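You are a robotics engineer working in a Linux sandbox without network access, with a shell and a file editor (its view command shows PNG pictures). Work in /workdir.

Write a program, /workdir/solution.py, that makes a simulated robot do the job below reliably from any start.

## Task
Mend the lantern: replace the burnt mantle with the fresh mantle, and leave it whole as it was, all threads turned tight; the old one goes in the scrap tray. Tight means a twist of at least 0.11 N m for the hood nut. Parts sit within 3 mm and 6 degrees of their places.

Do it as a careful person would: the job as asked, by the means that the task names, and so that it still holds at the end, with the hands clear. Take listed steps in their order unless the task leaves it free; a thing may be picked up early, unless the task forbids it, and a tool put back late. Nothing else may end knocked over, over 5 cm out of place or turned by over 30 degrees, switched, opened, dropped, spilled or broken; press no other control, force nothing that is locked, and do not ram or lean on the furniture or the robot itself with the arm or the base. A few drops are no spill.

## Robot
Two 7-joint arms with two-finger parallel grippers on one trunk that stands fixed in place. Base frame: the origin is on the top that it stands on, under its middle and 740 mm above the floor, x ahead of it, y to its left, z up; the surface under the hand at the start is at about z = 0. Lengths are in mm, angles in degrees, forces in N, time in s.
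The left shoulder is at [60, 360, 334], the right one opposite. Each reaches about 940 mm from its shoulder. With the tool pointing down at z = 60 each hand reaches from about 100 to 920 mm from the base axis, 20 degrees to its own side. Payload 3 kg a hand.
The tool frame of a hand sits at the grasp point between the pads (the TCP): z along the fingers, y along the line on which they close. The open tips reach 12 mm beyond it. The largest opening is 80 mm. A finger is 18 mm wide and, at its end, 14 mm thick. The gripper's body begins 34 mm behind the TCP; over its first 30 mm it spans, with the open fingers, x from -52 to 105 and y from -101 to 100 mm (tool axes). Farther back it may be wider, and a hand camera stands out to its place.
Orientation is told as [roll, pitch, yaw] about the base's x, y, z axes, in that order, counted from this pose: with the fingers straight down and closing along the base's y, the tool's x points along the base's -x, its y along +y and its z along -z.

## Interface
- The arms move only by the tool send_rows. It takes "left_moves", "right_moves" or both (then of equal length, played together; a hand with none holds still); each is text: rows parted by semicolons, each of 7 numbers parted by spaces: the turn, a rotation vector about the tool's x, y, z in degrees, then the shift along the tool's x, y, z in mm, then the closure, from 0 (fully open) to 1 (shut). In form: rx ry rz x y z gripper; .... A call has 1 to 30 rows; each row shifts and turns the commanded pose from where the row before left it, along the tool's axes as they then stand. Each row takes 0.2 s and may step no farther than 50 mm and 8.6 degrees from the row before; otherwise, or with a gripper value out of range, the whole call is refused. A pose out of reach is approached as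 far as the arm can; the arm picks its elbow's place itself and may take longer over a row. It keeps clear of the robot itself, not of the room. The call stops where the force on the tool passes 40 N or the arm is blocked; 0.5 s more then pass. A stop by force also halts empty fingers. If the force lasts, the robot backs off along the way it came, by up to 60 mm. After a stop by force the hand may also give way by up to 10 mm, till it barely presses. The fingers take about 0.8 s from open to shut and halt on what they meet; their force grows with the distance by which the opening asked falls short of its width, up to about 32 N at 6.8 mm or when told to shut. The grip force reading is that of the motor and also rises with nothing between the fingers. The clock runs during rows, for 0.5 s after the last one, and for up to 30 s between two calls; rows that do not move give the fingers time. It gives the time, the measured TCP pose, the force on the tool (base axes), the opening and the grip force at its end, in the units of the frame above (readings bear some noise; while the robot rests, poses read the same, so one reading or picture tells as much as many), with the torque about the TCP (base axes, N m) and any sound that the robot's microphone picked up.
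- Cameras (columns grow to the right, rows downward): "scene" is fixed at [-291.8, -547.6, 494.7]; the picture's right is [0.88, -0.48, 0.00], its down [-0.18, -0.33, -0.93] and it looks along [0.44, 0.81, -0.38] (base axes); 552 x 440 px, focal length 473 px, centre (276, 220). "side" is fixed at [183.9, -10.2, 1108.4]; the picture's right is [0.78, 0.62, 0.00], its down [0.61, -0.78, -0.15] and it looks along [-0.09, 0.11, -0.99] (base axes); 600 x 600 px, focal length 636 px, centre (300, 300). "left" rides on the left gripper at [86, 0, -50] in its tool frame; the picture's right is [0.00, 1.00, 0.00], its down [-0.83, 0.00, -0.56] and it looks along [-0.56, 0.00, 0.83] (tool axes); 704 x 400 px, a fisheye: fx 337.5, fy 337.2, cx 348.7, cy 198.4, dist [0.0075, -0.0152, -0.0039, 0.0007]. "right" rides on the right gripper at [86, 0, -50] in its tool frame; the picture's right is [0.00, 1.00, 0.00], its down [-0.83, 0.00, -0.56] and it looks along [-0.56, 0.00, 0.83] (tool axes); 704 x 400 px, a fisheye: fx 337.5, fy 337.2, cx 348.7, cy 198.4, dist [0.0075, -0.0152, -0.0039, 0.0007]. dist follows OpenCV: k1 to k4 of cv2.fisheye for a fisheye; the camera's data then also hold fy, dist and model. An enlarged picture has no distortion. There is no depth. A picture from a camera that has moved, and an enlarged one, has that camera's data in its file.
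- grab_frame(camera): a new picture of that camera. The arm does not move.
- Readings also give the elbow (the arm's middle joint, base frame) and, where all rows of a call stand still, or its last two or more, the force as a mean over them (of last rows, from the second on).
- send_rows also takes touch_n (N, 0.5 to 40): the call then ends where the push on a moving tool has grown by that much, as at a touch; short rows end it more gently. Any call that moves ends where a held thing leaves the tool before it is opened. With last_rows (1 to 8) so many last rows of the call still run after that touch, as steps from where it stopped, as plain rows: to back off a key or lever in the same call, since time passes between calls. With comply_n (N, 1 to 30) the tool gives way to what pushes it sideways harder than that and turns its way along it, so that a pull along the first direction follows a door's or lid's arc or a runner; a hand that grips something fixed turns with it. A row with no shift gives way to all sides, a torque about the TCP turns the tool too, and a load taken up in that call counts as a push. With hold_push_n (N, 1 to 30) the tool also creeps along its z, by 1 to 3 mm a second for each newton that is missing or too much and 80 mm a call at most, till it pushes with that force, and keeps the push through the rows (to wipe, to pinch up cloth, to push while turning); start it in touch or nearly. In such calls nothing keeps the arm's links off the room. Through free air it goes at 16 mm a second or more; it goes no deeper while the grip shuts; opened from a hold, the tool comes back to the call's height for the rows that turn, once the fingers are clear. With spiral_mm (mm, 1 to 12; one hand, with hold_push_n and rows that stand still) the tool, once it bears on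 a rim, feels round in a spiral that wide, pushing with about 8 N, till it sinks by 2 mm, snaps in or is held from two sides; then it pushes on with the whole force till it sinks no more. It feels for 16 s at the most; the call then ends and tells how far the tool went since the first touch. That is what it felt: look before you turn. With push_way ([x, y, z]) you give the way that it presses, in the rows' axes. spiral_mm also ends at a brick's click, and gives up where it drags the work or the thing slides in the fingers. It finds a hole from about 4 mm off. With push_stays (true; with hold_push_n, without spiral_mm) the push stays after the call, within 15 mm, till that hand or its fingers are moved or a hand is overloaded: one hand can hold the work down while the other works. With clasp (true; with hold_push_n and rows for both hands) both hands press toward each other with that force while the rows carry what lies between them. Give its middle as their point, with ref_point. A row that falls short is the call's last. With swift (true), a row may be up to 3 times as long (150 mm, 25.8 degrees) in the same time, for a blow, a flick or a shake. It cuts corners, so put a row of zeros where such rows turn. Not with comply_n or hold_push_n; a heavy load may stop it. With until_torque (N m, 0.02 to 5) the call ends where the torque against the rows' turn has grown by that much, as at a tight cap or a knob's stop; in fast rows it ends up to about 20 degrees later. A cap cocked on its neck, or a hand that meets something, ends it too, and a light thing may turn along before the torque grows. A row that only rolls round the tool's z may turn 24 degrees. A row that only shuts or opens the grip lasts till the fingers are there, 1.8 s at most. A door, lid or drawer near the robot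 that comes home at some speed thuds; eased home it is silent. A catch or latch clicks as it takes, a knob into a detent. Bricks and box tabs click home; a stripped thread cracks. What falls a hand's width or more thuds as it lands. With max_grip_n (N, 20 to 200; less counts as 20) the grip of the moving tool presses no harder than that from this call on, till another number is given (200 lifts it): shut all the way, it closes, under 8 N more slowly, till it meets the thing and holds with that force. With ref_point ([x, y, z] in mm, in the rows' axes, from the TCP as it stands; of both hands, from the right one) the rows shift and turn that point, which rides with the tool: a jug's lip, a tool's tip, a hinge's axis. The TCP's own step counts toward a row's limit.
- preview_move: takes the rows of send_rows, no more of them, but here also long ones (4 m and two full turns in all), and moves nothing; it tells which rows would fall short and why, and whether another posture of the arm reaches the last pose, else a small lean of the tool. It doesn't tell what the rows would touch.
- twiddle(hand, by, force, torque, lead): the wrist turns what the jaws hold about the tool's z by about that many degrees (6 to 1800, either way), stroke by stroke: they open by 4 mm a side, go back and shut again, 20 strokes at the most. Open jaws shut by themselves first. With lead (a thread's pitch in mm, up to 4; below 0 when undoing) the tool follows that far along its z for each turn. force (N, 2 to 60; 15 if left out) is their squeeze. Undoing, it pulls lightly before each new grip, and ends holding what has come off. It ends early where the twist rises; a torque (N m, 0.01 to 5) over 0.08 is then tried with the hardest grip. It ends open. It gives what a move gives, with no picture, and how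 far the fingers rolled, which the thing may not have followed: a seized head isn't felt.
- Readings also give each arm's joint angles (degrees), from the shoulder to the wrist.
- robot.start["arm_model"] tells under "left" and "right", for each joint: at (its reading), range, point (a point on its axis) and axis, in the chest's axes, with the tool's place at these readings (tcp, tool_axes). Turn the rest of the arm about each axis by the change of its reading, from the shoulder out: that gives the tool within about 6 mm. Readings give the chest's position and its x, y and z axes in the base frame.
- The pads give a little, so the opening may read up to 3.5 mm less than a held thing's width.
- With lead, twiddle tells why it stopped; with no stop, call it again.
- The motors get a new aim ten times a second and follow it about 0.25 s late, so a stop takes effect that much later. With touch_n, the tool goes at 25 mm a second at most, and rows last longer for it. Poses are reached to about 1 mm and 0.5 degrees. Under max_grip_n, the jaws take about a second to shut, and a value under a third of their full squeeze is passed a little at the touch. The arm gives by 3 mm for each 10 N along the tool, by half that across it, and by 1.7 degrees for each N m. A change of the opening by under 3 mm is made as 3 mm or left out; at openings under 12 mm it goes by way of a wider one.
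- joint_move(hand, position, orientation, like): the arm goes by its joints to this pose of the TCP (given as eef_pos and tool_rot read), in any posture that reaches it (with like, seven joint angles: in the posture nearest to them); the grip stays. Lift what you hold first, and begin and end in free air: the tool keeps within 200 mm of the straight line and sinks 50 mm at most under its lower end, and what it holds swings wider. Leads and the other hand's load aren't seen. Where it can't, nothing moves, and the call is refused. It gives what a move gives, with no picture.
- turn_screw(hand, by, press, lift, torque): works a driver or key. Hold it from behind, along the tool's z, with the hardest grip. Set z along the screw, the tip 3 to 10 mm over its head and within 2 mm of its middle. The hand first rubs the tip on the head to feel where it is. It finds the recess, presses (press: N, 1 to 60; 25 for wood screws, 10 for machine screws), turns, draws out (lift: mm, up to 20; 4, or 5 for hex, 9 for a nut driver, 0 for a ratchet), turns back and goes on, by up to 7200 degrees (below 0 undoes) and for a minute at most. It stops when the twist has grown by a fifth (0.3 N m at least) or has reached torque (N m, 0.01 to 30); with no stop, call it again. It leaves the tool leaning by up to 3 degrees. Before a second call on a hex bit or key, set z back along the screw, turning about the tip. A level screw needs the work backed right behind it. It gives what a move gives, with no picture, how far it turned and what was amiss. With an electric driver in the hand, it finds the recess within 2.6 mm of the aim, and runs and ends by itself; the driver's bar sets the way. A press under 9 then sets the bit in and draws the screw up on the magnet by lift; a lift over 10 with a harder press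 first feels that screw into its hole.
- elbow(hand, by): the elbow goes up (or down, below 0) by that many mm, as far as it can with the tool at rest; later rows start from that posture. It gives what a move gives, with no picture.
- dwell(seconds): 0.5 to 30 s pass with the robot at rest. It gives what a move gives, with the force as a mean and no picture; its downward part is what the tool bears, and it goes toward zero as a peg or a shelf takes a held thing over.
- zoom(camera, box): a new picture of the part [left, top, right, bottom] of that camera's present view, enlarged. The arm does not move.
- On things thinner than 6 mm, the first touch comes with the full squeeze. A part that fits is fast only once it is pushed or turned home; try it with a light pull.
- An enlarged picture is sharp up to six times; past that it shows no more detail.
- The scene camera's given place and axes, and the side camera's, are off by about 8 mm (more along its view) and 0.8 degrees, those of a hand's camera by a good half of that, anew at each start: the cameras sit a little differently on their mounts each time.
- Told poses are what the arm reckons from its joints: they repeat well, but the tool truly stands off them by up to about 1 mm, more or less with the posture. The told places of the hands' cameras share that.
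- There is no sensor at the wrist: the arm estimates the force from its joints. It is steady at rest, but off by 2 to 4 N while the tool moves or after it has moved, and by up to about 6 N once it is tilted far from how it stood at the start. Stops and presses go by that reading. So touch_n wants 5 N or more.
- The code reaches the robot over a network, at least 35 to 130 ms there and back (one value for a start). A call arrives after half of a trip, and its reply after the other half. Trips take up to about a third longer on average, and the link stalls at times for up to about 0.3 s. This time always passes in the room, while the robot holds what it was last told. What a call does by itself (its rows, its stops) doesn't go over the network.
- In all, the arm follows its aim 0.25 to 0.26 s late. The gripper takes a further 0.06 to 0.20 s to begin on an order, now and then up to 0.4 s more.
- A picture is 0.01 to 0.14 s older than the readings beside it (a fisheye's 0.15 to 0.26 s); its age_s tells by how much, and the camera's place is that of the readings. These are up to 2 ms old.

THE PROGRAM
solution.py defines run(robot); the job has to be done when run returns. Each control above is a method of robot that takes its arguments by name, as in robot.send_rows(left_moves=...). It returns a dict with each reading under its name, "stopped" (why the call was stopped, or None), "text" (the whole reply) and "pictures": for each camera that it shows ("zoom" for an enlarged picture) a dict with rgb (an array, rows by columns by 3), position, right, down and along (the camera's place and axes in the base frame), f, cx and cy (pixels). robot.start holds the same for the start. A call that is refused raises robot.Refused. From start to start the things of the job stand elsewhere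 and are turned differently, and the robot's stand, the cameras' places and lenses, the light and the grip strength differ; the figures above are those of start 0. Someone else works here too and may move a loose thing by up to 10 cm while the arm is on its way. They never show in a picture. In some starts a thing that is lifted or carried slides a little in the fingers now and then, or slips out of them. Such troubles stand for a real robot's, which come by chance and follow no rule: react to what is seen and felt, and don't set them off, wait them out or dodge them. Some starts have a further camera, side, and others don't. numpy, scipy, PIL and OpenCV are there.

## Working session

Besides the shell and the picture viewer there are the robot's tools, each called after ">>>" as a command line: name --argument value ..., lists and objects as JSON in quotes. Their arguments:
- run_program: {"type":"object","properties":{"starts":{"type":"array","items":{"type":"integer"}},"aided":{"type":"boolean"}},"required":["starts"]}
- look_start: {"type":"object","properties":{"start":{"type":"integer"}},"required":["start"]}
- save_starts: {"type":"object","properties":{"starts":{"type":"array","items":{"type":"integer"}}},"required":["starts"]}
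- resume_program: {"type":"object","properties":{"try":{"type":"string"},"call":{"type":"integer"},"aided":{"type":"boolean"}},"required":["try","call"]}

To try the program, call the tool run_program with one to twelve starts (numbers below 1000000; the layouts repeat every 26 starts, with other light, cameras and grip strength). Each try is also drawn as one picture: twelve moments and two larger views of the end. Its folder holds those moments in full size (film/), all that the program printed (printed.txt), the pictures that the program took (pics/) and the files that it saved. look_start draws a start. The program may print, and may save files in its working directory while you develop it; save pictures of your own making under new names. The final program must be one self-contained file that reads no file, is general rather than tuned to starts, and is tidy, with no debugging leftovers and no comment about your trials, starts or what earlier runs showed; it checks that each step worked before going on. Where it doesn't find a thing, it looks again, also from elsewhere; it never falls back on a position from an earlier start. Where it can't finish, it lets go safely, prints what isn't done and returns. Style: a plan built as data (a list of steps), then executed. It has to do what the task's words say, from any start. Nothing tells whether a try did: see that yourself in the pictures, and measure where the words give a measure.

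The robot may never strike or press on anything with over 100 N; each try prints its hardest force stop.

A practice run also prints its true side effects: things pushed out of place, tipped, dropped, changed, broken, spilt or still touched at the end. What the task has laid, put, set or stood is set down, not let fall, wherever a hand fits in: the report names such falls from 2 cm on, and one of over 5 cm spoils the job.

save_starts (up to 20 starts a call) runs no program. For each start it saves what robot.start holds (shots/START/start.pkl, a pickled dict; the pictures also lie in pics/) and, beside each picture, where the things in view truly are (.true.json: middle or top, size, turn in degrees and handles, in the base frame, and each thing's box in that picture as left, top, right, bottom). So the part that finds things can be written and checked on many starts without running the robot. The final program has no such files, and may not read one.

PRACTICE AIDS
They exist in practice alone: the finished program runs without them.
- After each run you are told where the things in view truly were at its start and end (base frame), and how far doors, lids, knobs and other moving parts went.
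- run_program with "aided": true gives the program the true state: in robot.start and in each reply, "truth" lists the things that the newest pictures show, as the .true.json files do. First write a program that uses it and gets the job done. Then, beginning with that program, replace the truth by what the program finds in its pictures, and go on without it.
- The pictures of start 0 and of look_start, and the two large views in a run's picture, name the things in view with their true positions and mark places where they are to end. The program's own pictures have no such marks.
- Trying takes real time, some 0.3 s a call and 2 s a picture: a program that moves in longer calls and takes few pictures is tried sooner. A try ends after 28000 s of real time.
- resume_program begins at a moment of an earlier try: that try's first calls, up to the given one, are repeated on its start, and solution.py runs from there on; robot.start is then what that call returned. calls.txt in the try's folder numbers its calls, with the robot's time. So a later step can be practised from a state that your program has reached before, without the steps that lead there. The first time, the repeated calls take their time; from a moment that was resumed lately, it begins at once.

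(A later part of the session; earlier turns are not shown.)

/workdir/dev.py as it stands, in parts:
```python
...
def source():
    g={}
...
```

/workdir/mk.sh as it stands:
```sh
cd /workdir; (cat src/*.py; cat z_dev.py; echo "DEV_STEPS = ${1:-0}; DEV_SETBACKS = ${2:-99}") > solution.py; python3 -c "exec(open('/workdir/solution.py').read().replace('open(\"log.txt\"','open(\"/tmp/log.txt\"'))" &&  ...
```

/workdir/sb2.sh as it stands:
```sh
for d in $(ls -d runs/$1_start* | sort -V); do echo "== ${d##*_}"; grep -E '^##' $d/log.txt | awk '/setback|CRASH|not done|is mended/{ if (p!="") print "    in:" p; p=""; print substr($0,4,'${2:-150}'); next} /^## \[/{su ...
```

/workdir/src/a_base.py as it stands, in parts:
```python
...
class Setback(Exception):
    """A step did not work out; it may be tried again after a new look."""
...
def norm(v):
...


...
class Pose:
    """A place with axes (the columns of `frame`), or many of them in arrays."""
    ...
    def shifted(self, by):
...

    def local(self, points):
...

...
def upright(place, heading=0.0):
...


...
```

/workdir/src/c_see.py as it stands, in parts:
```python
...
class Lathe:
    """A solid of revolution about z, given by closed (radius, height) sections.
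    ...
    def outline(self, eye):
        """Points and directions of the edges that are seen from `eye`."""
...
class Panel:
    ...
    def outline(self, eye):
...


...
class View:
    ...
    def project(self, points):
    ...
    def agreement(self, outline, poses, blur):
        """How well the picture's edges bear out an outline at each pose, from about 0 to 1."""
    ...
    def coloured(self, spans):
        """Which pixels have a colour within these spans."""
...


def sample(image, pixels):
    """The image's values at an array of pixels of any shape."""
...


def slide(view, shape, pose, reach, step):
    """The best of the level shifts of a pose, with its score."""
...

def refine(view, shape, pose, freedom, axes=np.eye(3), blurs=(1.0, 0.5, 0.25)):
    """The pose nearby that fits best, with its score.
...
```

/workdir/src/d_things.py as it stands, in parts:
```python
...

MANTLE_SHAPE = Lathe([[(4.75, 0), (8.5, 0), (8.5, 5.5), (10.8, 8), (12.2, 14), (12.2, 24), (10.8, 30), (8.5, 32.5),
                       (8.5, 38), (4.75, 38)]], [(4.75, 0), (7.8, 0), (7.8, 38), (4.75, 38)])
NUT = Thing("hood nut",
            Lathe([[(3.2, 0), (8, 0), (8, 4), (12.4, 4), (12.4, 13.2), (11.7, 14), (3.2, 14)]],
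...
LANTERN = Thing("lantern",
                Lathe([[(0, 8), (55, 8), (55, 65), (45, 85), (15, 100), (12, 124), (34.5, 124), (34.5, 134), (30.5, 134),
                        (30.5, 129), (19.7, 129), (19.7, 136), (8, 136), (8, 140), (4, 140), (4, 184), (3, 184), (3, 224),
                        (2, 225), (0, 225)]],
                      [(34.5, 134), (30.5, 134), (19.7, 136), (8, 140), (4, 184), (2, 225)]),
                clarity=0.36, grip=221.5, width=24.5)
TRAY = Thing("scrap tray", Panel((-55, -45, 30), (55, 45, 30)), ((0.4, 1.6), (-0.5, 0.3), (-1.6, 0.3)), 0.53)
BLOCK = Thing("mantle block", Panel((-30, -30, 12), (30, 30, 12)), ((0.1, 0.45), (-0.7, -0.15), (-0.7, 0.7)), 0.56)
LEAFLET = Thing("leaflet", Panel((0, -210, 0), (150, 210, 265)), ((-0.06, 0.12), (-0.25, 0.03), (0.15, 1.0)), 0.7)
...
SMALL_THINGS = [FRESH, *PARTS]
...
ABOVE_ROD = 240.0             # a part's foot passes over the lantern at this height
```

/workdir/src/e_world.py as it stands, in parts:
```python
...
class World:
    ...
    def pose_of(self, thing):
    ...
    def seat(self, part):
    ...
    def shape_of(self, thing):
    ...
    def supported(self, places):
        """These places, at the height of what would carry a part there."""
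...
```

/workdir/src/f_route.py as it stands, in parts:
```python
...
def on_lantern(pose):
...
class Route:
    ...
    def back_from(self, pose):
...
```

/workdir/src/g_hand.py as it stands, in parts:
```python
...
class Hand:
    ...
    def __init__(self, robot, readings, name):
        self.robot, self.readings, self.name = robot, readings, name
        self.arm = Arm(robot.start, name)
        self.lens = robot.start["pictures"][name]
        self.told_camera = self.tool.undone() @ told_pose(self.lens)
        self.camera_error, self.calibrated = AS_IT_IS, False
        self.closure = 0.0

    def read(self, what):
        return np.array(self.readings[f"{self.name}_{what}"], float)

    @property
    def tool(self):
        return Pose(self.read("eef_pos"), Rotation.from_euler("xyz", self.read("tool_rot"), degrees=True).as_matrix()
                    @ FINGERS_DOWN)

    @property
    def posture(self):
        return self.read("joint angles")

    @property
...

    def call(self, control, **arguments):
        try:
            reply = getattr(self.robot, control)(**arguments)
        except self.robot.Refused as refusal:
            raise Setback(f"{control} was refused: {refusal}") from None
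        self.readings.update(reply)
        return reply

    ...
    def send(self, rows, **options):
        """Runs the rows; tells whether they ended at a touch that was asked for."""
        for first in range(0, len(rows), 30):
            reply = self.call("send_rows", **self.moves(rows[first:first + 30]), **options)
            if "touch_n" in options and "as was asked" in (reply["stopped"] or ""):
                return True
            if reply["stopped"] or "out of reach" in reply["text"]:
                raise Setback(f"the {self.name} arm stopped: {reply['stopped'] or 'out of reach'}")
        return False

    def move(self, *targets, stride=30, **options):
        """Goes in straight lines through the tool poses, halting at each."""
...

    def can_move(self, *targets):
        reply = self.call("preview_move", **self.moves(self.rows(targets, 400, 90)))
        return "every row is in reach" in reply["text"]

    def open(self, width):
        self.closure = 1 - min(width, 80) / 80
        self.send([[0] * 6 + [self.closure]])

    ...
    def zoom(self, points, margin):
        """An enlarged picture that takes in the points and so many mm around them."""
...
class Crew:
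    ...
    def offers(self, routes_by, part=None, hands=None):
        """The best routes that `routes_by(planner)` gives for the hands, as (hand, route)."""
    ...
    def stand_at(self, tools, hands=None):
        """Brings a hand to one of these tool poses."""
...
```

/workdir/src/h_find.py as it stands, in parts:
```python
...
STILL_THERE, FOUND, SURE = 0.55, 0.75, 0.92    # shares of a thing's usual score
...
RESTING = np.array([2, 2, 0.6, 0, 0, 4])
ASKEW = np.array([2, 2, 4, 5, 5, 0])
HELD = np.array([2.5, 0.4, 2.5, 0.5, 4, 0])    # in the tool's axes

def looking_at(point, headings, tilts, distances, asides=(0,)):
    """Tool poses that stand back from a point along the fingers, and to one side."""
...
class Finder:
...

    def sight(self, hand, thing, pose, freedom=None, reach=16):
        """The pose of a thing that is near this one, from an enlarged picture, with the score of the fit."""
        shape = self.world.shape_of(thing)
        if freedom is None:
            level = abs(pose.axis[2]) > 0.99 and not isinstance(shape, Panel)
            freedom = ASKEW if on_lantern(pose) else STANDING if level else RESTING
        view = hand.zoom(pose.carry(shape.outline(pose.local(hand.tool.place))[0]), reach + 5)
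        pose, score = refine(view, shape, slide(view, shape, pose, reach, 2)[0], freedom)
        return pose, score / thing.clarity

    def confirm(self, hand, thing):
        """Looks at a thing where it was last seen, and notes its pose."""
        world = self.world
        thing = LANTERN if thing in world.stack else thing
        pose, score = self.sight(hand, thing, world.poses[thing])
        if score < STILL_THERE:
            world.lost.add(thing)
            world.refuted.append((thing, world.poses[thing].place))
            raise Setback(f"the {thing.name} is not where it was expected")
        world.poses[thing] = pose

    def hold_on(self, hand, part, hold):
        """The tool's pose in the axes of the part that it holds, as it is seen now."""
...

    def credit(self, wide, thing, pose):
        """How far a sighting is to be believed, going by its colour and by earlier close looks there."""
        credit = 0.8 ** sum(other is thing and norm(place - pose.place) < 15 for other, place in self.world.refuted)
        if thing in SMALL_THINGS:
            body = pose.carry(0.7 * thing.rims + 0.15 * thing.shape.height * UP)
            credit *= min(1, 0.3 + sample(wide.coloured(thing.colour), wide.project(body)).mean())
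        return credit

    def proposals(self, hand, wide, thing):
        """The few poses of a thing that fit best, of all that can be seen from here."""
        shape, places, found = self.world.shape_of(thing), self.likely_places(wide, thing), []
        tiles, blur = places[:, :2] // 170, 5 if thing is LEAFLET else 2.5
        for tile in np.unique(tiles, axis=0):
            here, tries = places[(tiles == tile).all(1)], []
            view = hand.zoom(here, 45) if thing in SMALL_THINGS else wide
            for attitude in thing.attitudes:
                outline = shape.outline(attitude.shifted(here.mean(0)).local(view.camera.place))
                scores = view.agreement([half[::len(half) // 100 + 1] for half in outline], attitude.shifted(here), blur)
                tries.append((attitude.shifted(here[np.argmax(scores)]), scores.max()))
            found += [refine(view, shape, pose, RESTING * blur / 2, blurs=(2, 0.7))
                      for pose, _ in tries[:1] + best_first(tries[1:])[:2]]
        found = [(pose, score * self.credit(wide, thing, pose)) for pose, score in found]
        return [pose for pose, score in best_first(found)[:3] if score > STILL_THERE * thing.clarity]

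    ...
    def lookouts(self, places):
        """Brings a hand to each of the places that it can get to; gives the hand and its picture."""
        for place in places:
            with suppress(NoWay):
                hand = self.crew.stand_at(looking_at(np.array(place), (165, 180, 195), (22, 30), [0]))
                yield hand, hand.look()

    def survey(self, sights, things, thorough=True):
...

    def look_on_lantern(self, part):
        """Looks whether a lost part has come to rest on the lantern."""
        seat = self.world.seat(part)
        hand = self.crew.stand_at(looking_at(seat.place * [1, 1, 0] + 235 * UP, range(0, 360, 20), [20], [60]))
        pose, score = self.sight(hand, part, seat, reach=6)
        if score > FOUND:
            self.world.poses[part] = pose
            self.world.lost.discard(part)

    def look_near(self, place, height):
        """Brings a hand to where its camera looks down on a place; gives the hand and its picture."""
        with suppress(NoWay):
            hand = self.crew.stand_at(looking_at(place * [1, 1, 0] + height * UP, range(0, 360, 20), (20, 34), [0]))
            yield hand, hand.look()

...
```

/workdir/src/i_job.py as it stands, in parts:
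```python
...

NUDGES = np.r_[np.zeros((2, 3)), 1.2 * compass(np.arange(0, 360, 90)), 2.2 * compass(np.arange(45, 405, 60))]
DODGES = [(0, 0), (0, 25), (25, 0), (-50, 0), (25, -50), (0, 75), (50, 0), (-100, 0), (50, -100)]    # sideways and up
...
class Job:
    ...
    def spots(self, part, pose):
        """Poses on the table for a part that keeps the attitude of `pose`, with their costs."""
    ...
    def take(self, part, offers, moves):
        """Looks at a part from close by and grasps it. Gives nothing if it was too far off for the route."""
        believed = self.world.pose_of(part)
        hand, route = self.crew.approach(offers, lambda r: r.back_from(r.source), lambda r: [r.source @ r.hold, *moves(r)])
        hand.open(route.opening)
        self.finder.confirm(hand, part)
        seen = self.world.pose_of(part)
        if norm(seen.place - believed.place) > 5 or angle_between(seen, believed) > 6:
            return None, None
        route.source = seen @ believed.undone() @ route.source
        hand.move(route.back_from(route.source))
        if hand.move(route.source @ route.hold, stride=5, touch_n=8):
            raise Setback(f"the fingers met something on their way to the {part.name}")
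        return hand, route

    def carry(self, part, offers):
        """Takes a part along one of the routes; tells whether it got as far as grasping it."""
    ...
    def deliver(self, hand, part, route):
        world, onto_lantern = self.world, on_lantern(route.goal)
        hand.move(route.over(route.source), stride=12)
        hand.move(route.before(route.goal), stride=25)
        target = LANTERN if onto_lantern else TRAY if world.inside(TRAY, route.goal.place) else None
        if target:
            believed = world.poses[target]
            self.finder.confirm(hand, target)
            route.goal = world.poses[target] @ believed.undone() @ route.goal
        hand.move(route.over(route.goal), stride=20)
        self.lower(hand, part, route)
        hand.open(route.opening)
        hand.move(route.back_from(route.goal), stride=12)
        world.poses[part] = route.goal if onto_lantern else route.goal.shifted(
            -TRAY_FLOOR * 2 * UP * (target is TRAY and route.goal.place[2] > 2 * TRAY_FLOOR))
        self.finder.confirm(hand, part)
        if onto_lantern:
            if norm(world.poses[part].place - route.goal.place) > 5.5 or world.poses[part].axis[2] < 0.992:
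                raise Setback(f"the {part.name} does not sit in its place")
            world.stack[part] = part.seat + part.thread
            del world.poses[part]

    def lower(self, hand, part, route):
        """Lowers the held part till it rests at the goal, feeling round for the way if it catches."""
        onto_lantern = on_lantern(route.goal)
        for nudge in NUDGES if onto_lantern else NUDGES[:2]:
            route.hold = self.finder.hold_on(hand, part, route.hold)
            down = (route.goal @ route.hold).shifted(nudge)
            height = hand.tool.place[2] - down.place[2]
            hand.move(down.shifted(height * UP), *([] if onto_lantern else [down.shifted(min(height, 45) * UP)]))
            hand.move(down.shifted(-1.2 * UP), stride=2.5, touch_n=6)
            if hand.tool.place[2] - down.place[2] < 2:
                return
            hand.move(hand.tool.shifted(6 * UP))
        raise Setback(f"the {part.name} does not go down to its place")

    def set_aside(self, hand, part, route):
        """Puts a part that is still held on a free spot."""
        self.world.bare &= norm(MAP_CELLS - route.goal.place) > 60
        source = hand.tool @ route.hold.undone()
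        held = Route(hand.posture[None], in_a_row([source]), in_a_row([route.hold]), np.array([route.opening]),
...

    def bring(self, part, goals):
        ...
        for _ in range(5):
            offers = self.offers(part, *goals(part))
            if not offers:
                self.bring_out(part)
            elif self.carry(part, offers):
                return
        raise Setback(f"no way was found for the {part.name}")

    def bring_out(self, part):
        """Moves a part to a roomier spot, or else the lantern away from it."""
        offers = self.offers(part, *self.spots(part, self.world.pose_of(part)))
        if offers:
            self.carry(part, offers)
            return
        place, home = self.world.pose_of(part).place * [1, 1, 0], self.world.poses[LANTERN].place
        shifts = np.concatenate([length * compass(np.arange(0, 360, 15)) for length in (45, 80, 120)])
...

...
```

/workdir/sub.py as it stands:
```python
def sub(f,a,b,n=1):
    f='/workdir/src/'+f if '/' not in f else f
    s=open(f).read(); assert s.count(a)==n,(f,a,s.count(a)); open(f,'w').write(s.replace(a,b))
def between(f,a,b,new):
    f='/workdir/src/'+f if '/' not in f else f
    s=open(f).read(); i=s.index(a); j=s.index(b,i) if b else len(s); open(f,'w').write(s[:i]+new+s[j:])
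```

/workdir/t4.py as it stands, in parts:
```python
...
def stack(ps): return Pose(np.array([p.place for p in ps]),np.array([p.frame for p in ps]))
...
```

```bash
cd /workdir && cat > e.py <<'EOF'
from sub import *
between('d_things.py','MANTLE_SHAPE =','NUT = Thing','''BELLY = [(11.4, 8), (12.5, 13), (12.9, 19), (12.5, 25), (11.4, 30)]
MANTLE_SHAPE = Lathe([[(4.75, 0), (8.4, 0), (8.4, 5.5), *BELLY, (8.4, 32.5), (8.4, 38), (4.75, 38)]],
                     [(4.75, 0), (7.95, 0), (7.95, 38), (4.75, 38)], BELLY)
''')
# hand: load flag, sinking
sub('g_hand.py','''        self.closure = 0.0

    def read''','''        self.closure, self.holding = 0.0, False

    def read''')
between('g_hand.py','''    @property
    def holding''','    def call(','')
sub('g_hand.py','''            if "touch_n" in options and "as was asked" in (reply["stopped"] or ""):
                return True
            if reply["stopped"] or "out of reach" in reply["text"]:
                raise Setback(f"the {self.name} arm stopped: {reply['stopped'] or 'out of reach'}")
''','''            why = reply["stopped"] or ("out of reach" if "out of reach" in reply["text"] else "")
            self.holding &= "left the tool" not in why and bool(self.read("grip_width") > 5)
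            if "as was asked" in why or ("spiral_mm" in options and self.holding):
                return True
            if why:
                raise Setback(f"the {self.name} arm stopped: {why}")
''')
sub('g_hand.py','''    def can_move(''','''    def sink(self, height, feel_round):
        """Lowers the tool till its load bears; tells whether that was at this height."""
        stalls = 0
        while stalls < 2 + feel_round:
            before = self.tool
            if stalls < 2:
                self.move(before.shifted((height - 4 - before.place[2]) * UP), stride=2.5, touch_n=6)
            else:
                self.send([[0] * 6 + [1]] * 2, hold_push_n=5, spiral_mm=3, push_way=(-UP @ before.frame).tolist())
            if self.tool.place[2] < height + 2.5:
                return True
            stalls = stalls + 1 if before.place[2] - self.tool.place[2] < 2 else 1
        return False

    def can_move(''')
sub('g_hand.py','''        self.closure = 1 - min(width, 80) / 80
''','''        self.closure, self.holding = 1 - min(width, 80) / 80, False
''')
sub('g_hand.py','''        self.closure = 1
        self.send(''','''        self.closure, self.holding = 1, True
        self.send(''')
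# finder
sub('h_find.py','''    def sight(self, hand, thing, pose, freedom=None, reach=16):
        """The pose of a thing that is near this one, from an enlarged picture, with the score of the fit."""
        shape = self.world.shape_of(thing)
''','''    def sight(self, hand, thing, pose, freedom=None, reach=16):
        """The pose of a thing that is near this one, from an enlarged picture, with the score of the fit."""
        shape, reach = self.world.shape_of(thing), 2 if on_lantern(pose) else reach
''')
sub('h_find.py','''        pose, score = refine(view, shape, slide(view, shape, pose, reach, 2)[0], freedom)
        return pose, score / thing.clarity
''','''        pose, score = refine(view, shape, slide(view, shape, pose, reach, 2)[0], freedom)
        return pose, score / thing.clarity
''')
sub('h_find.py','''        world.poses[thing] = pose

    def hold_on''','''        world.poses[thing] = upright(pose.place * [1, 1, 0]) if thing is LANTERN else pose

    def confirm_seated(self, hand, part):
        """Looks whether a part that was let go on the lantern has stayed in its place."""
        world = self.world
        if self.sight(hand, part, world.seat(part), SEATED)[1] < 0.4:
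            world.lost.add(part)
            raise Setback(f"the {part.name} is not seen in its place")
        world.stack[part] = part.seat + part.thread
        del world.poses[part]

    def hold_on''')
sub('h_find.py','''ASKEW = np.array([2, 2, 4, 5, 5, 0])
''','''SEATED = np.array([0.7, 0.7, 0.7, 0.7, 0.7, 0])
ASKEW = np.array([1.5, 1.5, 3, 4, 4, 0])
''')
between('h_find.py','    def look_on_lantern','    def look_near','''    def look_on_lantern(self, part):
        """Looks whether a lost part has come to rest on the lantern, at any height."""
        world = self.world
        hand = self.crew.stand_at(looking_at(world.poses[LANTERN].place + 235 * UP, range(0, 360, 20), [15], [70]))
        self.confirm(hand, LANTERN)
        poses = world.seat(part).shifted(np.outer(np.arange(0, ABOVE_ROD - 14 - part.seat - part.thread), UP))
        view = hand.zoom(poses.carry(part.rims).reshape(-1, 3), 5)
        scores = view.agreement(part.shape.outline(world.seat(part).local(view.camera.place)), poses, 1)
        pose, score = self.sight(hand, part, Pose(poses.place[np.argmax(scores)], poses.frame))
        if score * self.credit(part, pose) > STILL_THERE:
            world.poses[part] = pose
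            world.lost.discard(part)

''')
between('h_find.py','    def credit(','    def proposals','''    def credit(self, thing, pose, wide=None):
        """How far a sighting is to be believed, going by earlier close looks there and by its colour."""
        credit = 0.8 ** sum(other is thing and norm(place - pose.place) < 15 for other, place in self.world.refuted)
        if wide and thing in SMALL_THINGS:
            body = pose.carry(0.7 * thing.rims + 0.15 * thing.shape.height * UP)
            credit *= min(1, 0.3 + sample(wide.coloured(thing.colour), wide.project(body)).mean())
        return credit

''')
sub('h_find.py','self.credit(wide, thing, pose)','self.credit(thing, pose, wide)',2)
sub('d_things.py','((0.1, 0.45), (-0.7, -0.15), (-0.7, 0.7)), 0.56)','((0.1, 0.45), (-0.7, -0.15), (-0.7, 0.7)), 0.5)')
# job
between('i_job.py','NUDGES =','DODGES','')
between('i_job.py','''        self.lower(hand, part, route)
''','    def set_aside','''        self.lower(hand, part, route)
        hand.open(route.opening)
        world.poses[part] = route.goal if target is not TRAY else replace(route.goal, place=world.supported(route.goal.place))
        hand.move(route.back_from(route.goal), stride=12)
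        if onto_lantern:
            self.finder.confirm_seated(hand, part)
        else:
            self.finder.confirm(hand, part)

    def lower(self, hand, part, route):
        """Lowers the held part till it rests at the goal."""
        for _ in range(3):
            route.hold = self.finder.hold_on(hand, part, route.hold)
            down = route.goal @ route.hold
            height = hand.tool.place[2] - down.place[2]
            hand.move(down.shifted(height * UP))
            if height > 45 and not on_lantern(route.goal):
                hand.move(down.shifted(45 * UP))
            if hand.sink(down.place[2], feel_round=on_lantern(route.goal)):
                return
            hand.move(hand.tool.shifted(8 * UP))
        raise Setback(f"the {part.name} does not go down to its place")

''')
sub('i_job.py','''            offers = self.offers(part, *goals(part))
            if not offers:
                self.bring_out(part)
            elif self.carry(part, offers):
                return
''','''            try:
                if self.carry(part, self.offers(part, *goals(part))):
                    return
            except NoWay:
                self.bring_out(part)
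''')
sub('i_job.py','''        offers = self.offers(part, *self.spots(part, self.world.pose_of(part)))
        if offers:
            self.carry(part, offers)
            return
''','''        with suppress(NoWay):
            self.carry(part, self.offers(part, *self.spots(part, self.world.pose_of(part))))
            return
''')
sub('i_job.py','''                hand.open(route.opening)
                raise Setback(f"the fingers did not close on the {part.name}")
''','''                hand.open(route.opening)
                self.world.refuted.append((part, route.source.place))
                raise Setback(f"the fingers did not close on the {part.name}")
''')
EOF
python3 e.py && ./mk.sh 0 3 && grep -n "tray_places" -A4 src/i_job.py | head -8
```

```text
ok
35:    def tray_places(self, _part):
36-        tray = self.world.poses[TRAY]
37-        goals = spread(tray.carry(grid((-22, 0, 22), (-12, 0, 12), (TRAY_FLOOR, TRAY_FLOOR + 8))), turned_round(AS_IT_IS, 10))
38-        return goals, norm(goals.place - tray.place) / 100 + 0.7 * (goals.place[:, 2] > TRAY_FLOOR + 4)
39-
--
281:            self.bring(part, self.tray_places)
282-        if not self.in_tray(part):
```

>>> run_program --starts '[1,3,5,6,8,10,13,14,15,17,20,21]' --aided true

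```text
start 1: the program ran to its end; ended at 938 s after 635 calls; force stops 0; side effects: none; picture: runs/031_start1/film.png
truly, at the start (base frame, mm): fresh mantle middle [223.0, 303.0, 19.0], turned 158.0 degrees; lantern globe middle [190.0, 50.0, 157.0], turned -90.0 degrees; globe guard middle [190.0, 50.0, 158.0], turned -90.0 degrees; lantern hood middle [190.0, 50.0, 198.0], turned -90.0 degrees; hood nut middle [190.0, 50.0, 216.0], turned -90.0 degrees; burnt mantle middle [190.0, 50.0, 159.0], turned -90.0 degrees; scrap tray inside top [241.0, -202.0, 4.0], turned -79.0 degrees; leaflet middle [556.0, 349.0, 133.0], turned -79.0 degrees
truly, at the end (base frame, mm): fresh mantle middle [196.0, 51.0, 159.0], turned 143.0 degrees; lantern globe middle [196.0, 52.0, 157.0], turned -95.0 degrees; globe guard middle [196.0, 51.0, 158.0], turned -91.0 degrees; lantern hood middle [196.0, 51.0, 198.0], turned -90.0 degrees; hood nut middle [195.0, 51.0, 216.0], turned -122.0 degrees; burnt mantle middle [253.0, -202.0, 23.0], turned -111.0 degrees; scrap tray inside top [241.0, -202.0, 4.0], turned -79.0 degrees
setbacks 0 ## [635 t938 r27] the lantern is mended

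start 3: the program ran to its end; ended at 1035 s after 703 calls; force stops 1, the hardest at 58 N; side effects: lan base was pushed out of place; lan nut is still touched; picture: runs/031_start3/film.png
truly, at the start (base frame, mm): fresh mantle middle [233.0, 333.0, 19.0], turned -22.0 degrees; lantern globe middle [190.0, 50.0, 157.0], turned -90.0 degrees; globe guard middle [190.0, 50.0, 158.0], turned -90.0 degrees; lantern hood middle [190.0, 50.0, 198.0], turned -90.0 degrees; hood nut middle [190.0, 50.0, 216.0], turned -90.0 degrees; burnt mantle middle [190.0, 50.0, 159.0], turned -90.0 degrees; scrap tray inside top [75.0, -184.0, 4.0], turned -102.0 degrees; leaflet middle [494.0, 376.0, 133.0], turned -98.0 degrees
truly, at the end (base frame, mm): fresh mantle middle [250.0, 61.0, 162.0], turned -117.0 degrees; lantern globe middle [250.0, 61.0, 160.0], turned -111.0 degrees; globe guard middle [249.0, 61.0, 161.0], turned -126.0 degrees; lantern hood middle [252.0, 63.0, 201.0], turned -128.0 degrees; hood nut middle [253.0, 63.0, 219.0], turned 0.0 degrees; burnt mantle middle [89.0, -187.0, 23.0], turned -70.0 degrees; scrap tray inside top [75.0, -184.0, 4.0], turned -102.0 degrees; lantern base middle [261.0, 48.0, 115.0], turned -126.0 degrees; mantle block middle [180.0, 250.0, 13.0], turned -90.0 degrees; scrap tray middle [75.0, -184.0, 15.0], turned -102.0 degrees; leaflet middle [494.0, 376.0, 133.0], turned -98.0 degrees
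setbacks 3 ## [703 t1035 r32]   setback: the right arm stopped: stopped in row 1 (right hand): the held thing left the tool; the commanded pose is now the measur

start 5: the program ran to its end; ended at 929 s after 625 calls; force stops 0; side effects: none; picture: runs/031_start5/film.png
truly, at the start (base frame, mm): fresh mantle middle [217.0, -249.0, 19.0], turned -59.0 degrees; lantern globe middle [160.0, -100.0, 157.0], turned 90.0 degrees; globe guard middle [160.0, -100.0, 158.0], turned 90.0 degrees; lantern hood middle [160.0, -100.0, 198.0], turned 90.0 degrees; hood nut middle [160.0, -100.0, 216.0], turned 90.0 degrees; burnt mantle middle [160.0, -100.0, 159.0], turned 90.0 degrees; scrap tray inside top [164.0, 156.0, 4.0], turned 64.0 degrees
truly, at the end (base frame, mm): fresh mantle middle [160.0, -100.0, 159.0], turned -74.0 degrees; lantern globe middle [160.0, -100.0, 157.0], turned 90.0 degrees; globe guard middle [160.0, -99.0, 158.0], turned 89.0 degrees; lantern hood middle [159.0, -99.0, 198.0], turned 88.0 degrees; hood nut middle [160.0, -100.0, 216.0], turned -66.0 degrees; burnt mantle middle [175.0, 151.0, 23.0], turned 79.0 degrees; scrap tray inside top [164.0, 156.0, 4.0], turned 64.0 degrees
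setbacks 0 ## [625 t929 r26] the lantern is mended

start 6: the program ran to its end; ended at 1102 s after 708 calls; force stops 0; side effects: none; picture: runs/031_start6/film.png
truly, at the start (base frame, mm): fresh mantle middle [223.0, 131.0, 19.0], turned 150.0 degrees; lantern globe middle [240.0, -150.0, 157.0], turned -90.0 degrees; globe guard middle [240.0, -150.0, 158.0], turned -90.0 degrees; lantern hood middle [240.0, -150.0, 198.0], turned -90.0 degrees; hood nut middle [240.0, -150.0, 216.0], turned -90.0 degrees; burnt mantle middle [240.0, -150.0, 159.0], turned -90.0 degrees; scrap tray inside top [242.0, -403.0, 4.0], turned -54.0 degrees; leaflet middle [559.0, 19.0, 133.0], turned -79.0 degrees; scrap tray middle [242.0, -403.0, 15.0], turned -54.0 degrees
truly, at the end (base frame, mm): fresh mantle middle [235.0, -153.0, 159.0], turned 145.0 degrees; globe guard middle [236.0, -154.0, 158.0], turned -91.0 degrees; lantern hood middle [236.0, -153.0, 198.0], turned -92.0 degrees; hood nut middle [236.0, -153.0, 216.0], turned -45.0 degrees; burnt mantle middle [251.0, -395.0, 23.0], turned -59.0 degrees; scrap tray inside top [243.0, -404.0, 4.0], turned -54.0 degrees
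setbacks 1 ## [708 t1102 r31] the lantern is mended

start 8: the program ran to its end; ended at 970 s after 550 calls; force stops 0; side effects: none; picture: runs/031_start8/film.png
truly, at the start (base frame, mm): fresh mantle middle [199.0, -296.0, 31.0], turned -108.0 degrees; lantern globe middle [110.0, -150.0, 157.0], turned 90.0 degrees; globe guard middle [110.0, -150.0, 158.0], turned 90.0 degrees; lantern hood middle [110.0, -150.0, 198.0], turned 90.0 degrees; hood nut middle [110.0, -150.0, 216.0], turned 90.0 degrees; burnt mantle middle [110.0, -150.0, 159.0], turned 90.0 degrees; scrap tray inside top [171.0, 101.0, 4.0], turned 119.0 degrees
truly, at the end (base frame, mm): fresh mantle middle [110.0, -150.0, 159.0], turned 173.0 degrees; lantern globe middle [110.0, -151.0, 157.0], turned 85.0 degrees; globe guard middle [110.0, -149.0, 158.0], turned 91.0 degrees; lantern hood middle [110.0, -150.0, 198.0], turned -179.0 degrees; hood nut middle [291.0, -119.0, 7.0], turned 161.0 degrees; burnt mantle middle [182.0, 84.0, 23.0], turned 49.0 degrees; scrap tray inside top [171.0, 101.0, 4.0], turned 119.0 degrees; lantern base middle [91.0, -150.0, 113.0], turned 90.0 degrees; mantle block middle [181.0, -327.0, 13.0], turned 115.0 degrees; scrap tray middle [171.0, 101.0, 15.0], turned 119.0 degrees
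setbacks 3 ## [550 t970 r23]   setback: the left arm stopped: stopped in row 1 (left hand): the held thing left the tool; the commanded pose is now the measured

start 10: the program ran to its end; ended at 113 s after 54 calls; force stops 0; side effects: none; picture: runs/031_start10/film.png
truly, at the start (base frame, mm): fresh mantle middle [139.0, 139.0, 19.0], turned 123.0 degrees; lantern globe middle [190.0, -150.0, 157.0], turned -90.0 degrees; globe guard middle [190.0, -150.0, 158.0], turned -90.0 degrees; lantern hood middle [190.0, -150.0, 198.0], turned -90.0 degrees; hood nut middle [190.0, -150.0, 216.0], turned -90.0 degrees; burnt mantle middle [190.0, -150.0, 159.0], turned -90.0 degrees; scrap tray inside top [282.0, -407.0, 4.0], turned -58.0 degrees; leaflet middle [559.0, 97.0, 133.0], turned -93.0 degrees; scrap tray middle [282.0, -407.0, 15.0], turned -58.0 degrees
truly, at the end (base frame, mm): fresh mantle middle [139.0, 139.0, 19.0], turned 123.0 degrees; lantern globe middle [190.0, -150.0, 157.0], turned -90.0 degrees; globe guard middle [190.0, -150.0, 158.0], turned -90.0 degrees; lantern hood middle [190.0, -150.0, 198.0], turned -90.0 degrees; hood nut middle [190.0, -150.0, 216.0], turned -90.0 degrees; scrap tray inside top [282.0, -407.0, 4.0], turned -58.0 degrees; lantern base middle [209.0, -150.0, 113.0], turned -90.0 degrees; mantle block middle [180.0, 50.0, 13.0], turned -90.0 degrees; scrap tray middle [282.0, -407.0, 15.0], turned -58.0 degrees
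setbacks 3 ## [54 t112 r4]   setback: the left arm finds no way to its rest

start 13: the program ran to its end; ended at 737 s after 455 calls; force stops 0; side effects: none; picture: runs/031_start13/film.png
truly, at the start (base frame, mm): fresh mantle middle [289.0, 180.0, 19.0], turned 94.0 degrees; lantern globe middle [190.0, 50.0, 157.0], turned -90.0 degrees; globe guard middle [190.0, 50.0, 158.0], turned -90.0 degrees; lantern hood middle [190.0, 50.0, 198.0], turned -90.0 degrees; hood nut middle [190.0, 50.0, 216.0], turned -90.0 degrees; burnt mantle middle [190.0, 50.0, 159.0], turned -90.0 degrees; scrap tray inside top [281.0, -178.0, 4.0], turned -106.0 degrees; leaflet middle [580.0, 280.0, 133.0], turned -96.0 degrees
truly, at the end (base frame, mm): fresh mantle middle [189.0, 49.0, 159.0], turned 91.0 degrees; lantern globe middle [189.0, 49.0, 157.0], turned -90.0 degrees; globe guard middle [189.0, 49.0, 158.0], turned -89.0 degrees; lantern hood middle [190.0, 49.0, 198.0], turned -88.0 degrees; hood nut middle [189.0, 49.0, 222.0], turned 145.0 degrees; burnt mantle middle [295.0, -181.0, 23.0], turned -81.0 degrees; scrap tray inside top [281.0, -178.0, 4.0], turned -106.0 degrees; lantern base middle [208.0, 49.0, 113.0], turned -90.0 degrees; mantle block middle [180.0, 250.0, 13.0], turned -90.0 degrees; scrap tray middle [281.0, -178.0, 15.0], turned -106.0 degrees
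setbacks 3 ## [455 t736 r19]   setback: the nut is not seen on the rod

start 14: the program ran to its end; ended at 1068 s after 711 calls; force stops 0; side effects: none; picture: runs/031_start14/film.png
truly, at the start (base frame, mm): fresh mantle middle [243.0, -217.0, 19.0], turned -72.0 degrees; lantern globe middle [160.0, 0.0, 157.0], turned 90.0 degrees; globe guard middle [160.0, 0.0, 158.0], turned 90.0 degrees; lantern hood middle [160.0, 0.0, 198.0], turned 90.0 degrees; hood nut middle [160.0, 0.0, 216.0], turned 90.0 degrees; scrap tray inside top [185.0, 201.0, 4.0], turned 104.0 degrees
truly, at the end (base frame, mm): fresh mantle middle [159.0, 7.0, 159.0], turned -57.0 degrees; lantern globe middle [159.0, 7.0, 157.0], turned 89.0 degrees; globe guard middle [159.0, 7.0, 158.0], turned 90.0 degrees; lantern hood middle [159.0, 7.0, 198.0], turned 89.0 degrees; hood nut middle [159.0, 6.0, 216.0], turned 17.0 degrees; burnt mantle middle [195.0, 205.0, 23.0], turned 54.0 degrees; scrap tray inside top [185.0, 201.0, 4.0], turned 104.0 degrees
setbacks 0 ## [711 t1068 r30] the lantern is mended

start 15: the program ran to its end; ended at 949 s after 638 calls; force stops 0; side effects: none; picture: runs/031_start15/film.png
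truly, at the start (base frame, mm): fresh mantle middle [232.0, 66.0, 19.0], turned -45.0 degrees; lantern globe middle [190.0, -50.0, 157.0], turned -90.0 degrees; globe guard middle [190.0, -50.0, 158.0], turned -90.0 degrees; lantern hood middle [190.0, -50.0, 198.0], turned -90.0 degrees; hood nut middle [190.0, -50.0, 216.0], turned -90.0 degrees; burnt mantle middle [190.0, -50.0, 159.0], turned -90.0 degrees; scrap tray inside top [265.0, -231.0, 4.0], turned -99.0 degrees; leaflet middle [551.0, 234.0, 133.0], turned -82.0 degrees; scrap tray middle [265.0, -231.0, 15.0], turned -99.0 degrees
truly, at the end (base frame, mm): fresh mantle middle [191.0, -47.0, 159.0], turned -37.0 degrees; lantern globe middle [191.0, -47.0, 157.0], turned -90.0 degrees; globe guard middle [191.0, -48.0, 158.0], turned -89.0 degrees; lantern hood middle [191.0, -48.0, 198.0], turned -91.0 degrees; hood nut middle [191.0, -48.0, 216.0], turned -178.0 degrees; burnt mantle middle [278.0, -233.0, 23.0], turned -127.0 degrees; scrap tray inside top [265.0, -231.0, 4.0], turned -99.0 degrees
setbacks 0 ## [638 t949 r27] the lantern is mended

start 17: the program ran to its end; ended at 58 s after 25 calls; force stops 0; side effects: none; picture: runs/031_start17/film.png
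truly, at the start (base frame, mm): fresh mantle middle [209.0, 302.0, 19.0], turned -16.0 degrees; lantern globe middle [190.0, 50.0, 157.0], turned -90.0 degrees; globe guard middle [190.0, 50.0, 158.0], turned -90.0 degrees; lantern hood middle [190.0, 50.0, 198.0], turned -90.0 degrees; hood nut middle [190.0, 50.0, 216.0], turned -90.0 degrees; burnt mantle middle [190.0, 50.0, 159.0], turned -90.0 degrees; scrap tray inside top [211.0, -204.0, 4.0], turned -65.0 degrees; leaflet middle [540.0, 210.0, 133.0], turned -81.0 degrees
truly, at the end (base frame, mm): fresh mantle middle [209.0, 302.0, 19.0], turned -16.0 degrees; lantern globe middle [190.0, 50.0, 157.0], turned -90.0 degrees; globe guard middle [190.0, 50.0, 158.0], turned -90.0 degrees; lantern hood middle [190.0, 50.0, 198.0], turned -90.0 degrees; hood nut middle [190.0, 50.0, 216.0], turned -90.0 degrees; burnt mantle middle [190.0, 50.0, 159.0], turned -90.0 degrees; scrap tray inside top [211.0, -204.0, 4.0], turned -65.0 degrees; leaflet middle [540.0, 210.0, 133.0], turned -81.0 degrees
setbacks 3 ## [25 t58 r1]   setback: the right arm stopped: stopped in row 5 (right hand): the arm was blocked; the commanded pose is now the measured one

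start 20: the program ran to its end; ended at 1060 s after 681 calls; force stops 0; side effects: none; picture: runs/031_start20/film.png
truly, at the start (base frame, mm): fresh mantle middle [163.0, 80.0, 19.0], turned 17.0 degrees; lantern globe middle [240.0, -150.0, 157.0], turned -90.0 degrees; globe guard middle [240.0, -150.0, 158.0], turned -90.0 degrees; lantern hood middle [240.0, -150.0, 198.0], turned -90.0 degrees; hood nut middle [240.0, -150.0, 216.0], turned -90.0 degrees; burnt mantle middle [240.0, -150.0, 159.0], turned -90.0 degrees; scrap tray inside top [262.0, -330.0, 4.0], turned -120.0 degrees; leaflet middle [581.0, 114.0, 133.0], turned -85.0 degrees; scrap tray middle [262.0, -330.0, 15.0], turned -120.0 degrees; lantern base middle [259.0, -150.0, 113.0], turned -90.0 degrees
truly, at the end (base frame, mm): fresh mantle middle [240.0, -151.0, 159.0], turned 16.0 degrees; lantern globe middle [242.0, -151.0, 157.0], turned -92.0 degrees; globe guard middle [241.0, -150.0, 158.0], turned -91.0 degrees; lantern hood middle [242.0, -151.0, 198.0], turned -93.0 degrees; hood nut middle [241.0, -151.0, 216.0], turned 77.0 degrees; burnt mantle middle [272.0, -336.0, 23.0], turned -148.0 degrees; scrap tray inside top [262.0, -330.0, 4.0], turned -120.0 degrees
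setbacks 0 ## [681 t1060 r28] the lantern is mended

start 21: the program ran to its end; ended at 935 s after 604 calls; force stops 0; side effects: none; picture: runs/031_start21/film.png
truly, at the start (base frame, mm): fresh mantle middle [230.0, 273.0, 19.0], turned -39.0 degrees; lantern globe middle [190.0, 150.0, 157.0], turned -90.0 degrees; globe guard middle [190.0, 150.0, 158.0], turned -90.0 degrees; lantern hood middle [190.0, 150.0, 198.0], turned -90.0 degrees; hood nut middle [190.0, 150.0, 216.0], turned -90.0 degrees; burnt mantle middle [190.0, 150.0, 159.0], turned -90.0 degrees; scrap tray inside top [161.0, -96.0, 4.0], turned -58.0 degrees; leaflet middle [467.0, 426.0, 133.0], turned -95.0 degrees
truly, at the end (base frame, mm): fresh mantle middle [189.0, 153.0, 159.0], turned -44.0 degrees; lantern globe middle [189.0, 154.0, 157.0], turned -85.0 degrees; globe guard middle [189.0, 154.0, 158.0], turned -89.0 degrees; lantern hood middle [189.0, 154.0, 198.0], turned -90.0 degrees; hood nut middle [344.0, -80.0, 7.0], turned 93.0 degrees; burnt mantle middle [171.0, -92.0, 23.0], turned -73.0 degrees; scrap tray inside top [161.0, -96.0, 4.0], turned -58.0 degrees; scrap tray middle [161.0, -96.0, 15.0], turned -58.0 degrees; lantern base middle [209.0, 154.0, 113.0], turned -89.0 degrees
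setbacks 3 ## [604 t935 r26]   setback: the right arm stopped: stopped in row 5 (right hand): the held thing left the tool; the commanded pose is now the measure
```

```bash
cd /workdir && ./sb2.sh 031 130; for s in 1 5 14 15 20 6; do echo "s$s $(grep -A400 'tighten the nut' runs/031_start$s/log.txt | grep 'r1 {.hold_push' | sed 's/.*M (\([^,]*\),\([^,]*\),\([^)]*\)).*/\3/' | tr '\n' ' ' | sed 's/0\././g')"; done
```

```text
== start1
    in: withdraw the hands
[635 t938 r27] the lantern is mended
== start3
    in: tighten the nut
[638 t965 r29]   setback: the right arm stopped: stopped in row 1 (right hand): the force on the tool passed its limit at 58 N (th
[643 t970 r29]   setback: the lantern is not where it was expected
[703 t1035 r32]   setback: the right arm stopped: stopped in row 1 (right hand): the held thing left the tool; the commanded pose 
== start5
    in: withdraw the hands
[625 t929 r26] the lantern is mended
== start6
    in: unscrew the nut
[301 t462 r13]   setback: the nut does not come off its thread
    in: withdraw the hands
[708 t1102 r31] the lantern is mended
== start8
    in: put on the hood
[430 t755 r18]   setback: the left arm stopped: stopped in row 4 (left hand): the held thing left the tool; the commanded pose is 
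    in: put on the nut
[467 t815 r20]   setback: the fingers did not close on the hood nut
[550 t970 r23]   setback: the left arm stopped: stopped in row 1 (left hand): the held thing left the tool; the commanded pose is 
== start10
    in: calibrate the right camera
[54 t112 r4]   setback: the left arm finds no way to its rest
[54 t112 r4]   setback: the left arm finds no way to its rest
[54 t112 r4]   setback: the left arm finds no way to its rest
== start13
    in: tighten the nut
[443 t726 r18]   setback: the nut is not seen on the rod
[449 t731 r19]   setback: the nut is not seen on the rod
[455 t736 r19]   setback: the nut is not seen on the rod
== start14
    in: withdraw the hands
[711 t1068 r30] the lantern is mended
== start15
    in: withdraw the hands
[638 t949 r27] the lantern is mended
== start17
    in: raise the arms
[12 t28 r0]   setback: the right arm stopped: stopped in row 21 (right hand): the arm was blocked (hand on something outside); the
[24 t56 r1]   setback: the right arm stopped: stopped in row 18 (right hand): the arm was blocked; the commanded pose is now the m
[25 t58 r1]   setback: the right arm stopped: stopped in row 5 (right hand): the arm was blocked; the commanded pose is now the me
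== start20
    in: withdraw the hands
[681 t1060 r28] the lantern is mended
== start21
    in: unscrew the nut
[296 t440 r14]   setback: the nut does not come off its thread
    in: put on the nut
[580 t908 r26]   setback: the right arm stopped: stopped in row 4 (right hand): the held thing left the tool; the commanded pose i
[604 t935 r26]   setback: the right arm stopped: stopped in row 5 (right hand): the held thing left the tool; the commanded pose i
s1 .14 .12 .20 -.04 .12 -.07 .09 .00 .19 .04 .19 .00 .10 .35 .02 .06 .05 -.07 .10 .22 -.01 .00 .26 .18 .09 .11 -.11 -.01 .13 .12 .18 .18 -.01 .21 .35 .11 .10 .08 .14 .18 .00 .21 .05 .00 .08 -.15 .09 .07 .07 -.03 .01 .04 .15 .23 -.01 .13 .02 .13 .24 .17 .16 .08 .00 -.03 -.06 .00 .00 .15 .08 .15 .17 .12 .10 .22 .12 .35 .13 .13 .18 .29 .25 .10 .10 .28 .17 .20 .42 .16 .24 .32 .40 .32 .32 
s5 .00 -.07 -.03 -.02 .05 -.02 .01 .06 .01 .04 -.02 .02 .07 -.01 .09 .03 -.06 -.10 .05 -.08 -.12 -.04 -.05 .00 -.05 -.09 .08 -.08 -.01 -.03 -.11 -.04 -.04 .00 -.03 .01 .05 -.04 -.03 -.07 -.03 -.07 -.07 .05 -.05 -.03 -.04 -.01 -.03 -.06 -.09 .02 -.01 -.04 -.07 -.06 -.03 -.02 .00 .09 .01 .03 .11 .02 -.05 .07 -.08 -.01 .07 .05 .00 .09 .04 .04 .22 .17 .29 .27 .10 .18 .18 .46 
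s14 .08 .10 -.02 -.11 .20 .18 .03 .23 -.01 .12 .08 -.05 .00 .01 -.24 -.14 .04 .10 .08 .04 .16 -.03 .15 .14 -.06 -.05 .03 .00 -.09 .11 -.02 .04 -.07 .09 .13 -.08 .01 .19 .12 .12 .04 .08 .13 .07 -.01 -.09 -.02 .11 -.02 -.07 -.02 .00 .29 -.09 .08 .17 .02 .04 -.08 .11 .01 .02 -.06 .01 .02 .04 .07 -.04 -.08 -.14 .00 .08 .07 .02 .03 -.06 -.01 -.09 -.18 -.18 .05 .24 -.01 .04 -.09 -.01 .01 -.01 .00 -.14 -.05 -.16 -.14 -.03 -.02 -.03 .14 -.01 .09 .07 .02 .06 .00 .12 .01 -.09 .13 .06 .07 .36 .18 .21 .17 .29 .23 .26 
s15 .01 .12 .14 .11 .05 .03 .09 .11 .09 .14 .11 .11 .13 .09 .05 .11 .14 .02 .06 .11 .06 .23 -.01 .22 .13 .14 .04 .10 .23 .16 .13 .09 -.03 .11 -.01 -.02 .09 .06 .07 .13 -.01 .12 .05 .11 .15 .12 .17 .10 .10 .09 -.02 .08 .17 -.04 .06 .01 .19 .01 .10 .16 .00 .07 .18 .17 .19 .09 .06 .03 .12 .15 .18 .12 .14 .20 .12 .05 .04 .01 .04 .02 .12 .12 .13 .10 .03 .04 .10 .18 .10 .12 .05 .18 .19 .21 .16 .36 .28 .26 .40 .35 .39 .29 
s20 -.13 -.14 -.12 -.18 -.22 -.17 -.01 -.11 -.19 -.20 -.09 -.09 -.18 -.11 -.12 -.24 -.22 -.30 -.37 -.22 -.21 -.33 -.23 -.24 -.15 -.23 -.15 -.11 -.10 -.08 -.31 -.19 -.28 -.12 -.16 -.36 -.23 -.20 -.30 -.23 -.28 -.23 -.25 -.14 -.04 -.12 -.08 -.17 -.14 -.07 -.09 -.03 .05 .04 .16 .03 -.01 .16 .30 
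s6 .13 .21 .18 .09 .13 .27 .07 .14 .14 .22 .16 .01 .18 .18 .18 .08 .00 .08 .04 -.08 .11 .12 .08 .13 .17 .21 .06 .23 .05 .13 .03 .07 .01 .10 .11 .27 .03 .24 .15 .12 .06 .10 .17 .09 .12 .23 .19 .12 .19 .31 .32 .40 .31 .41 .25 .27 .48 
```

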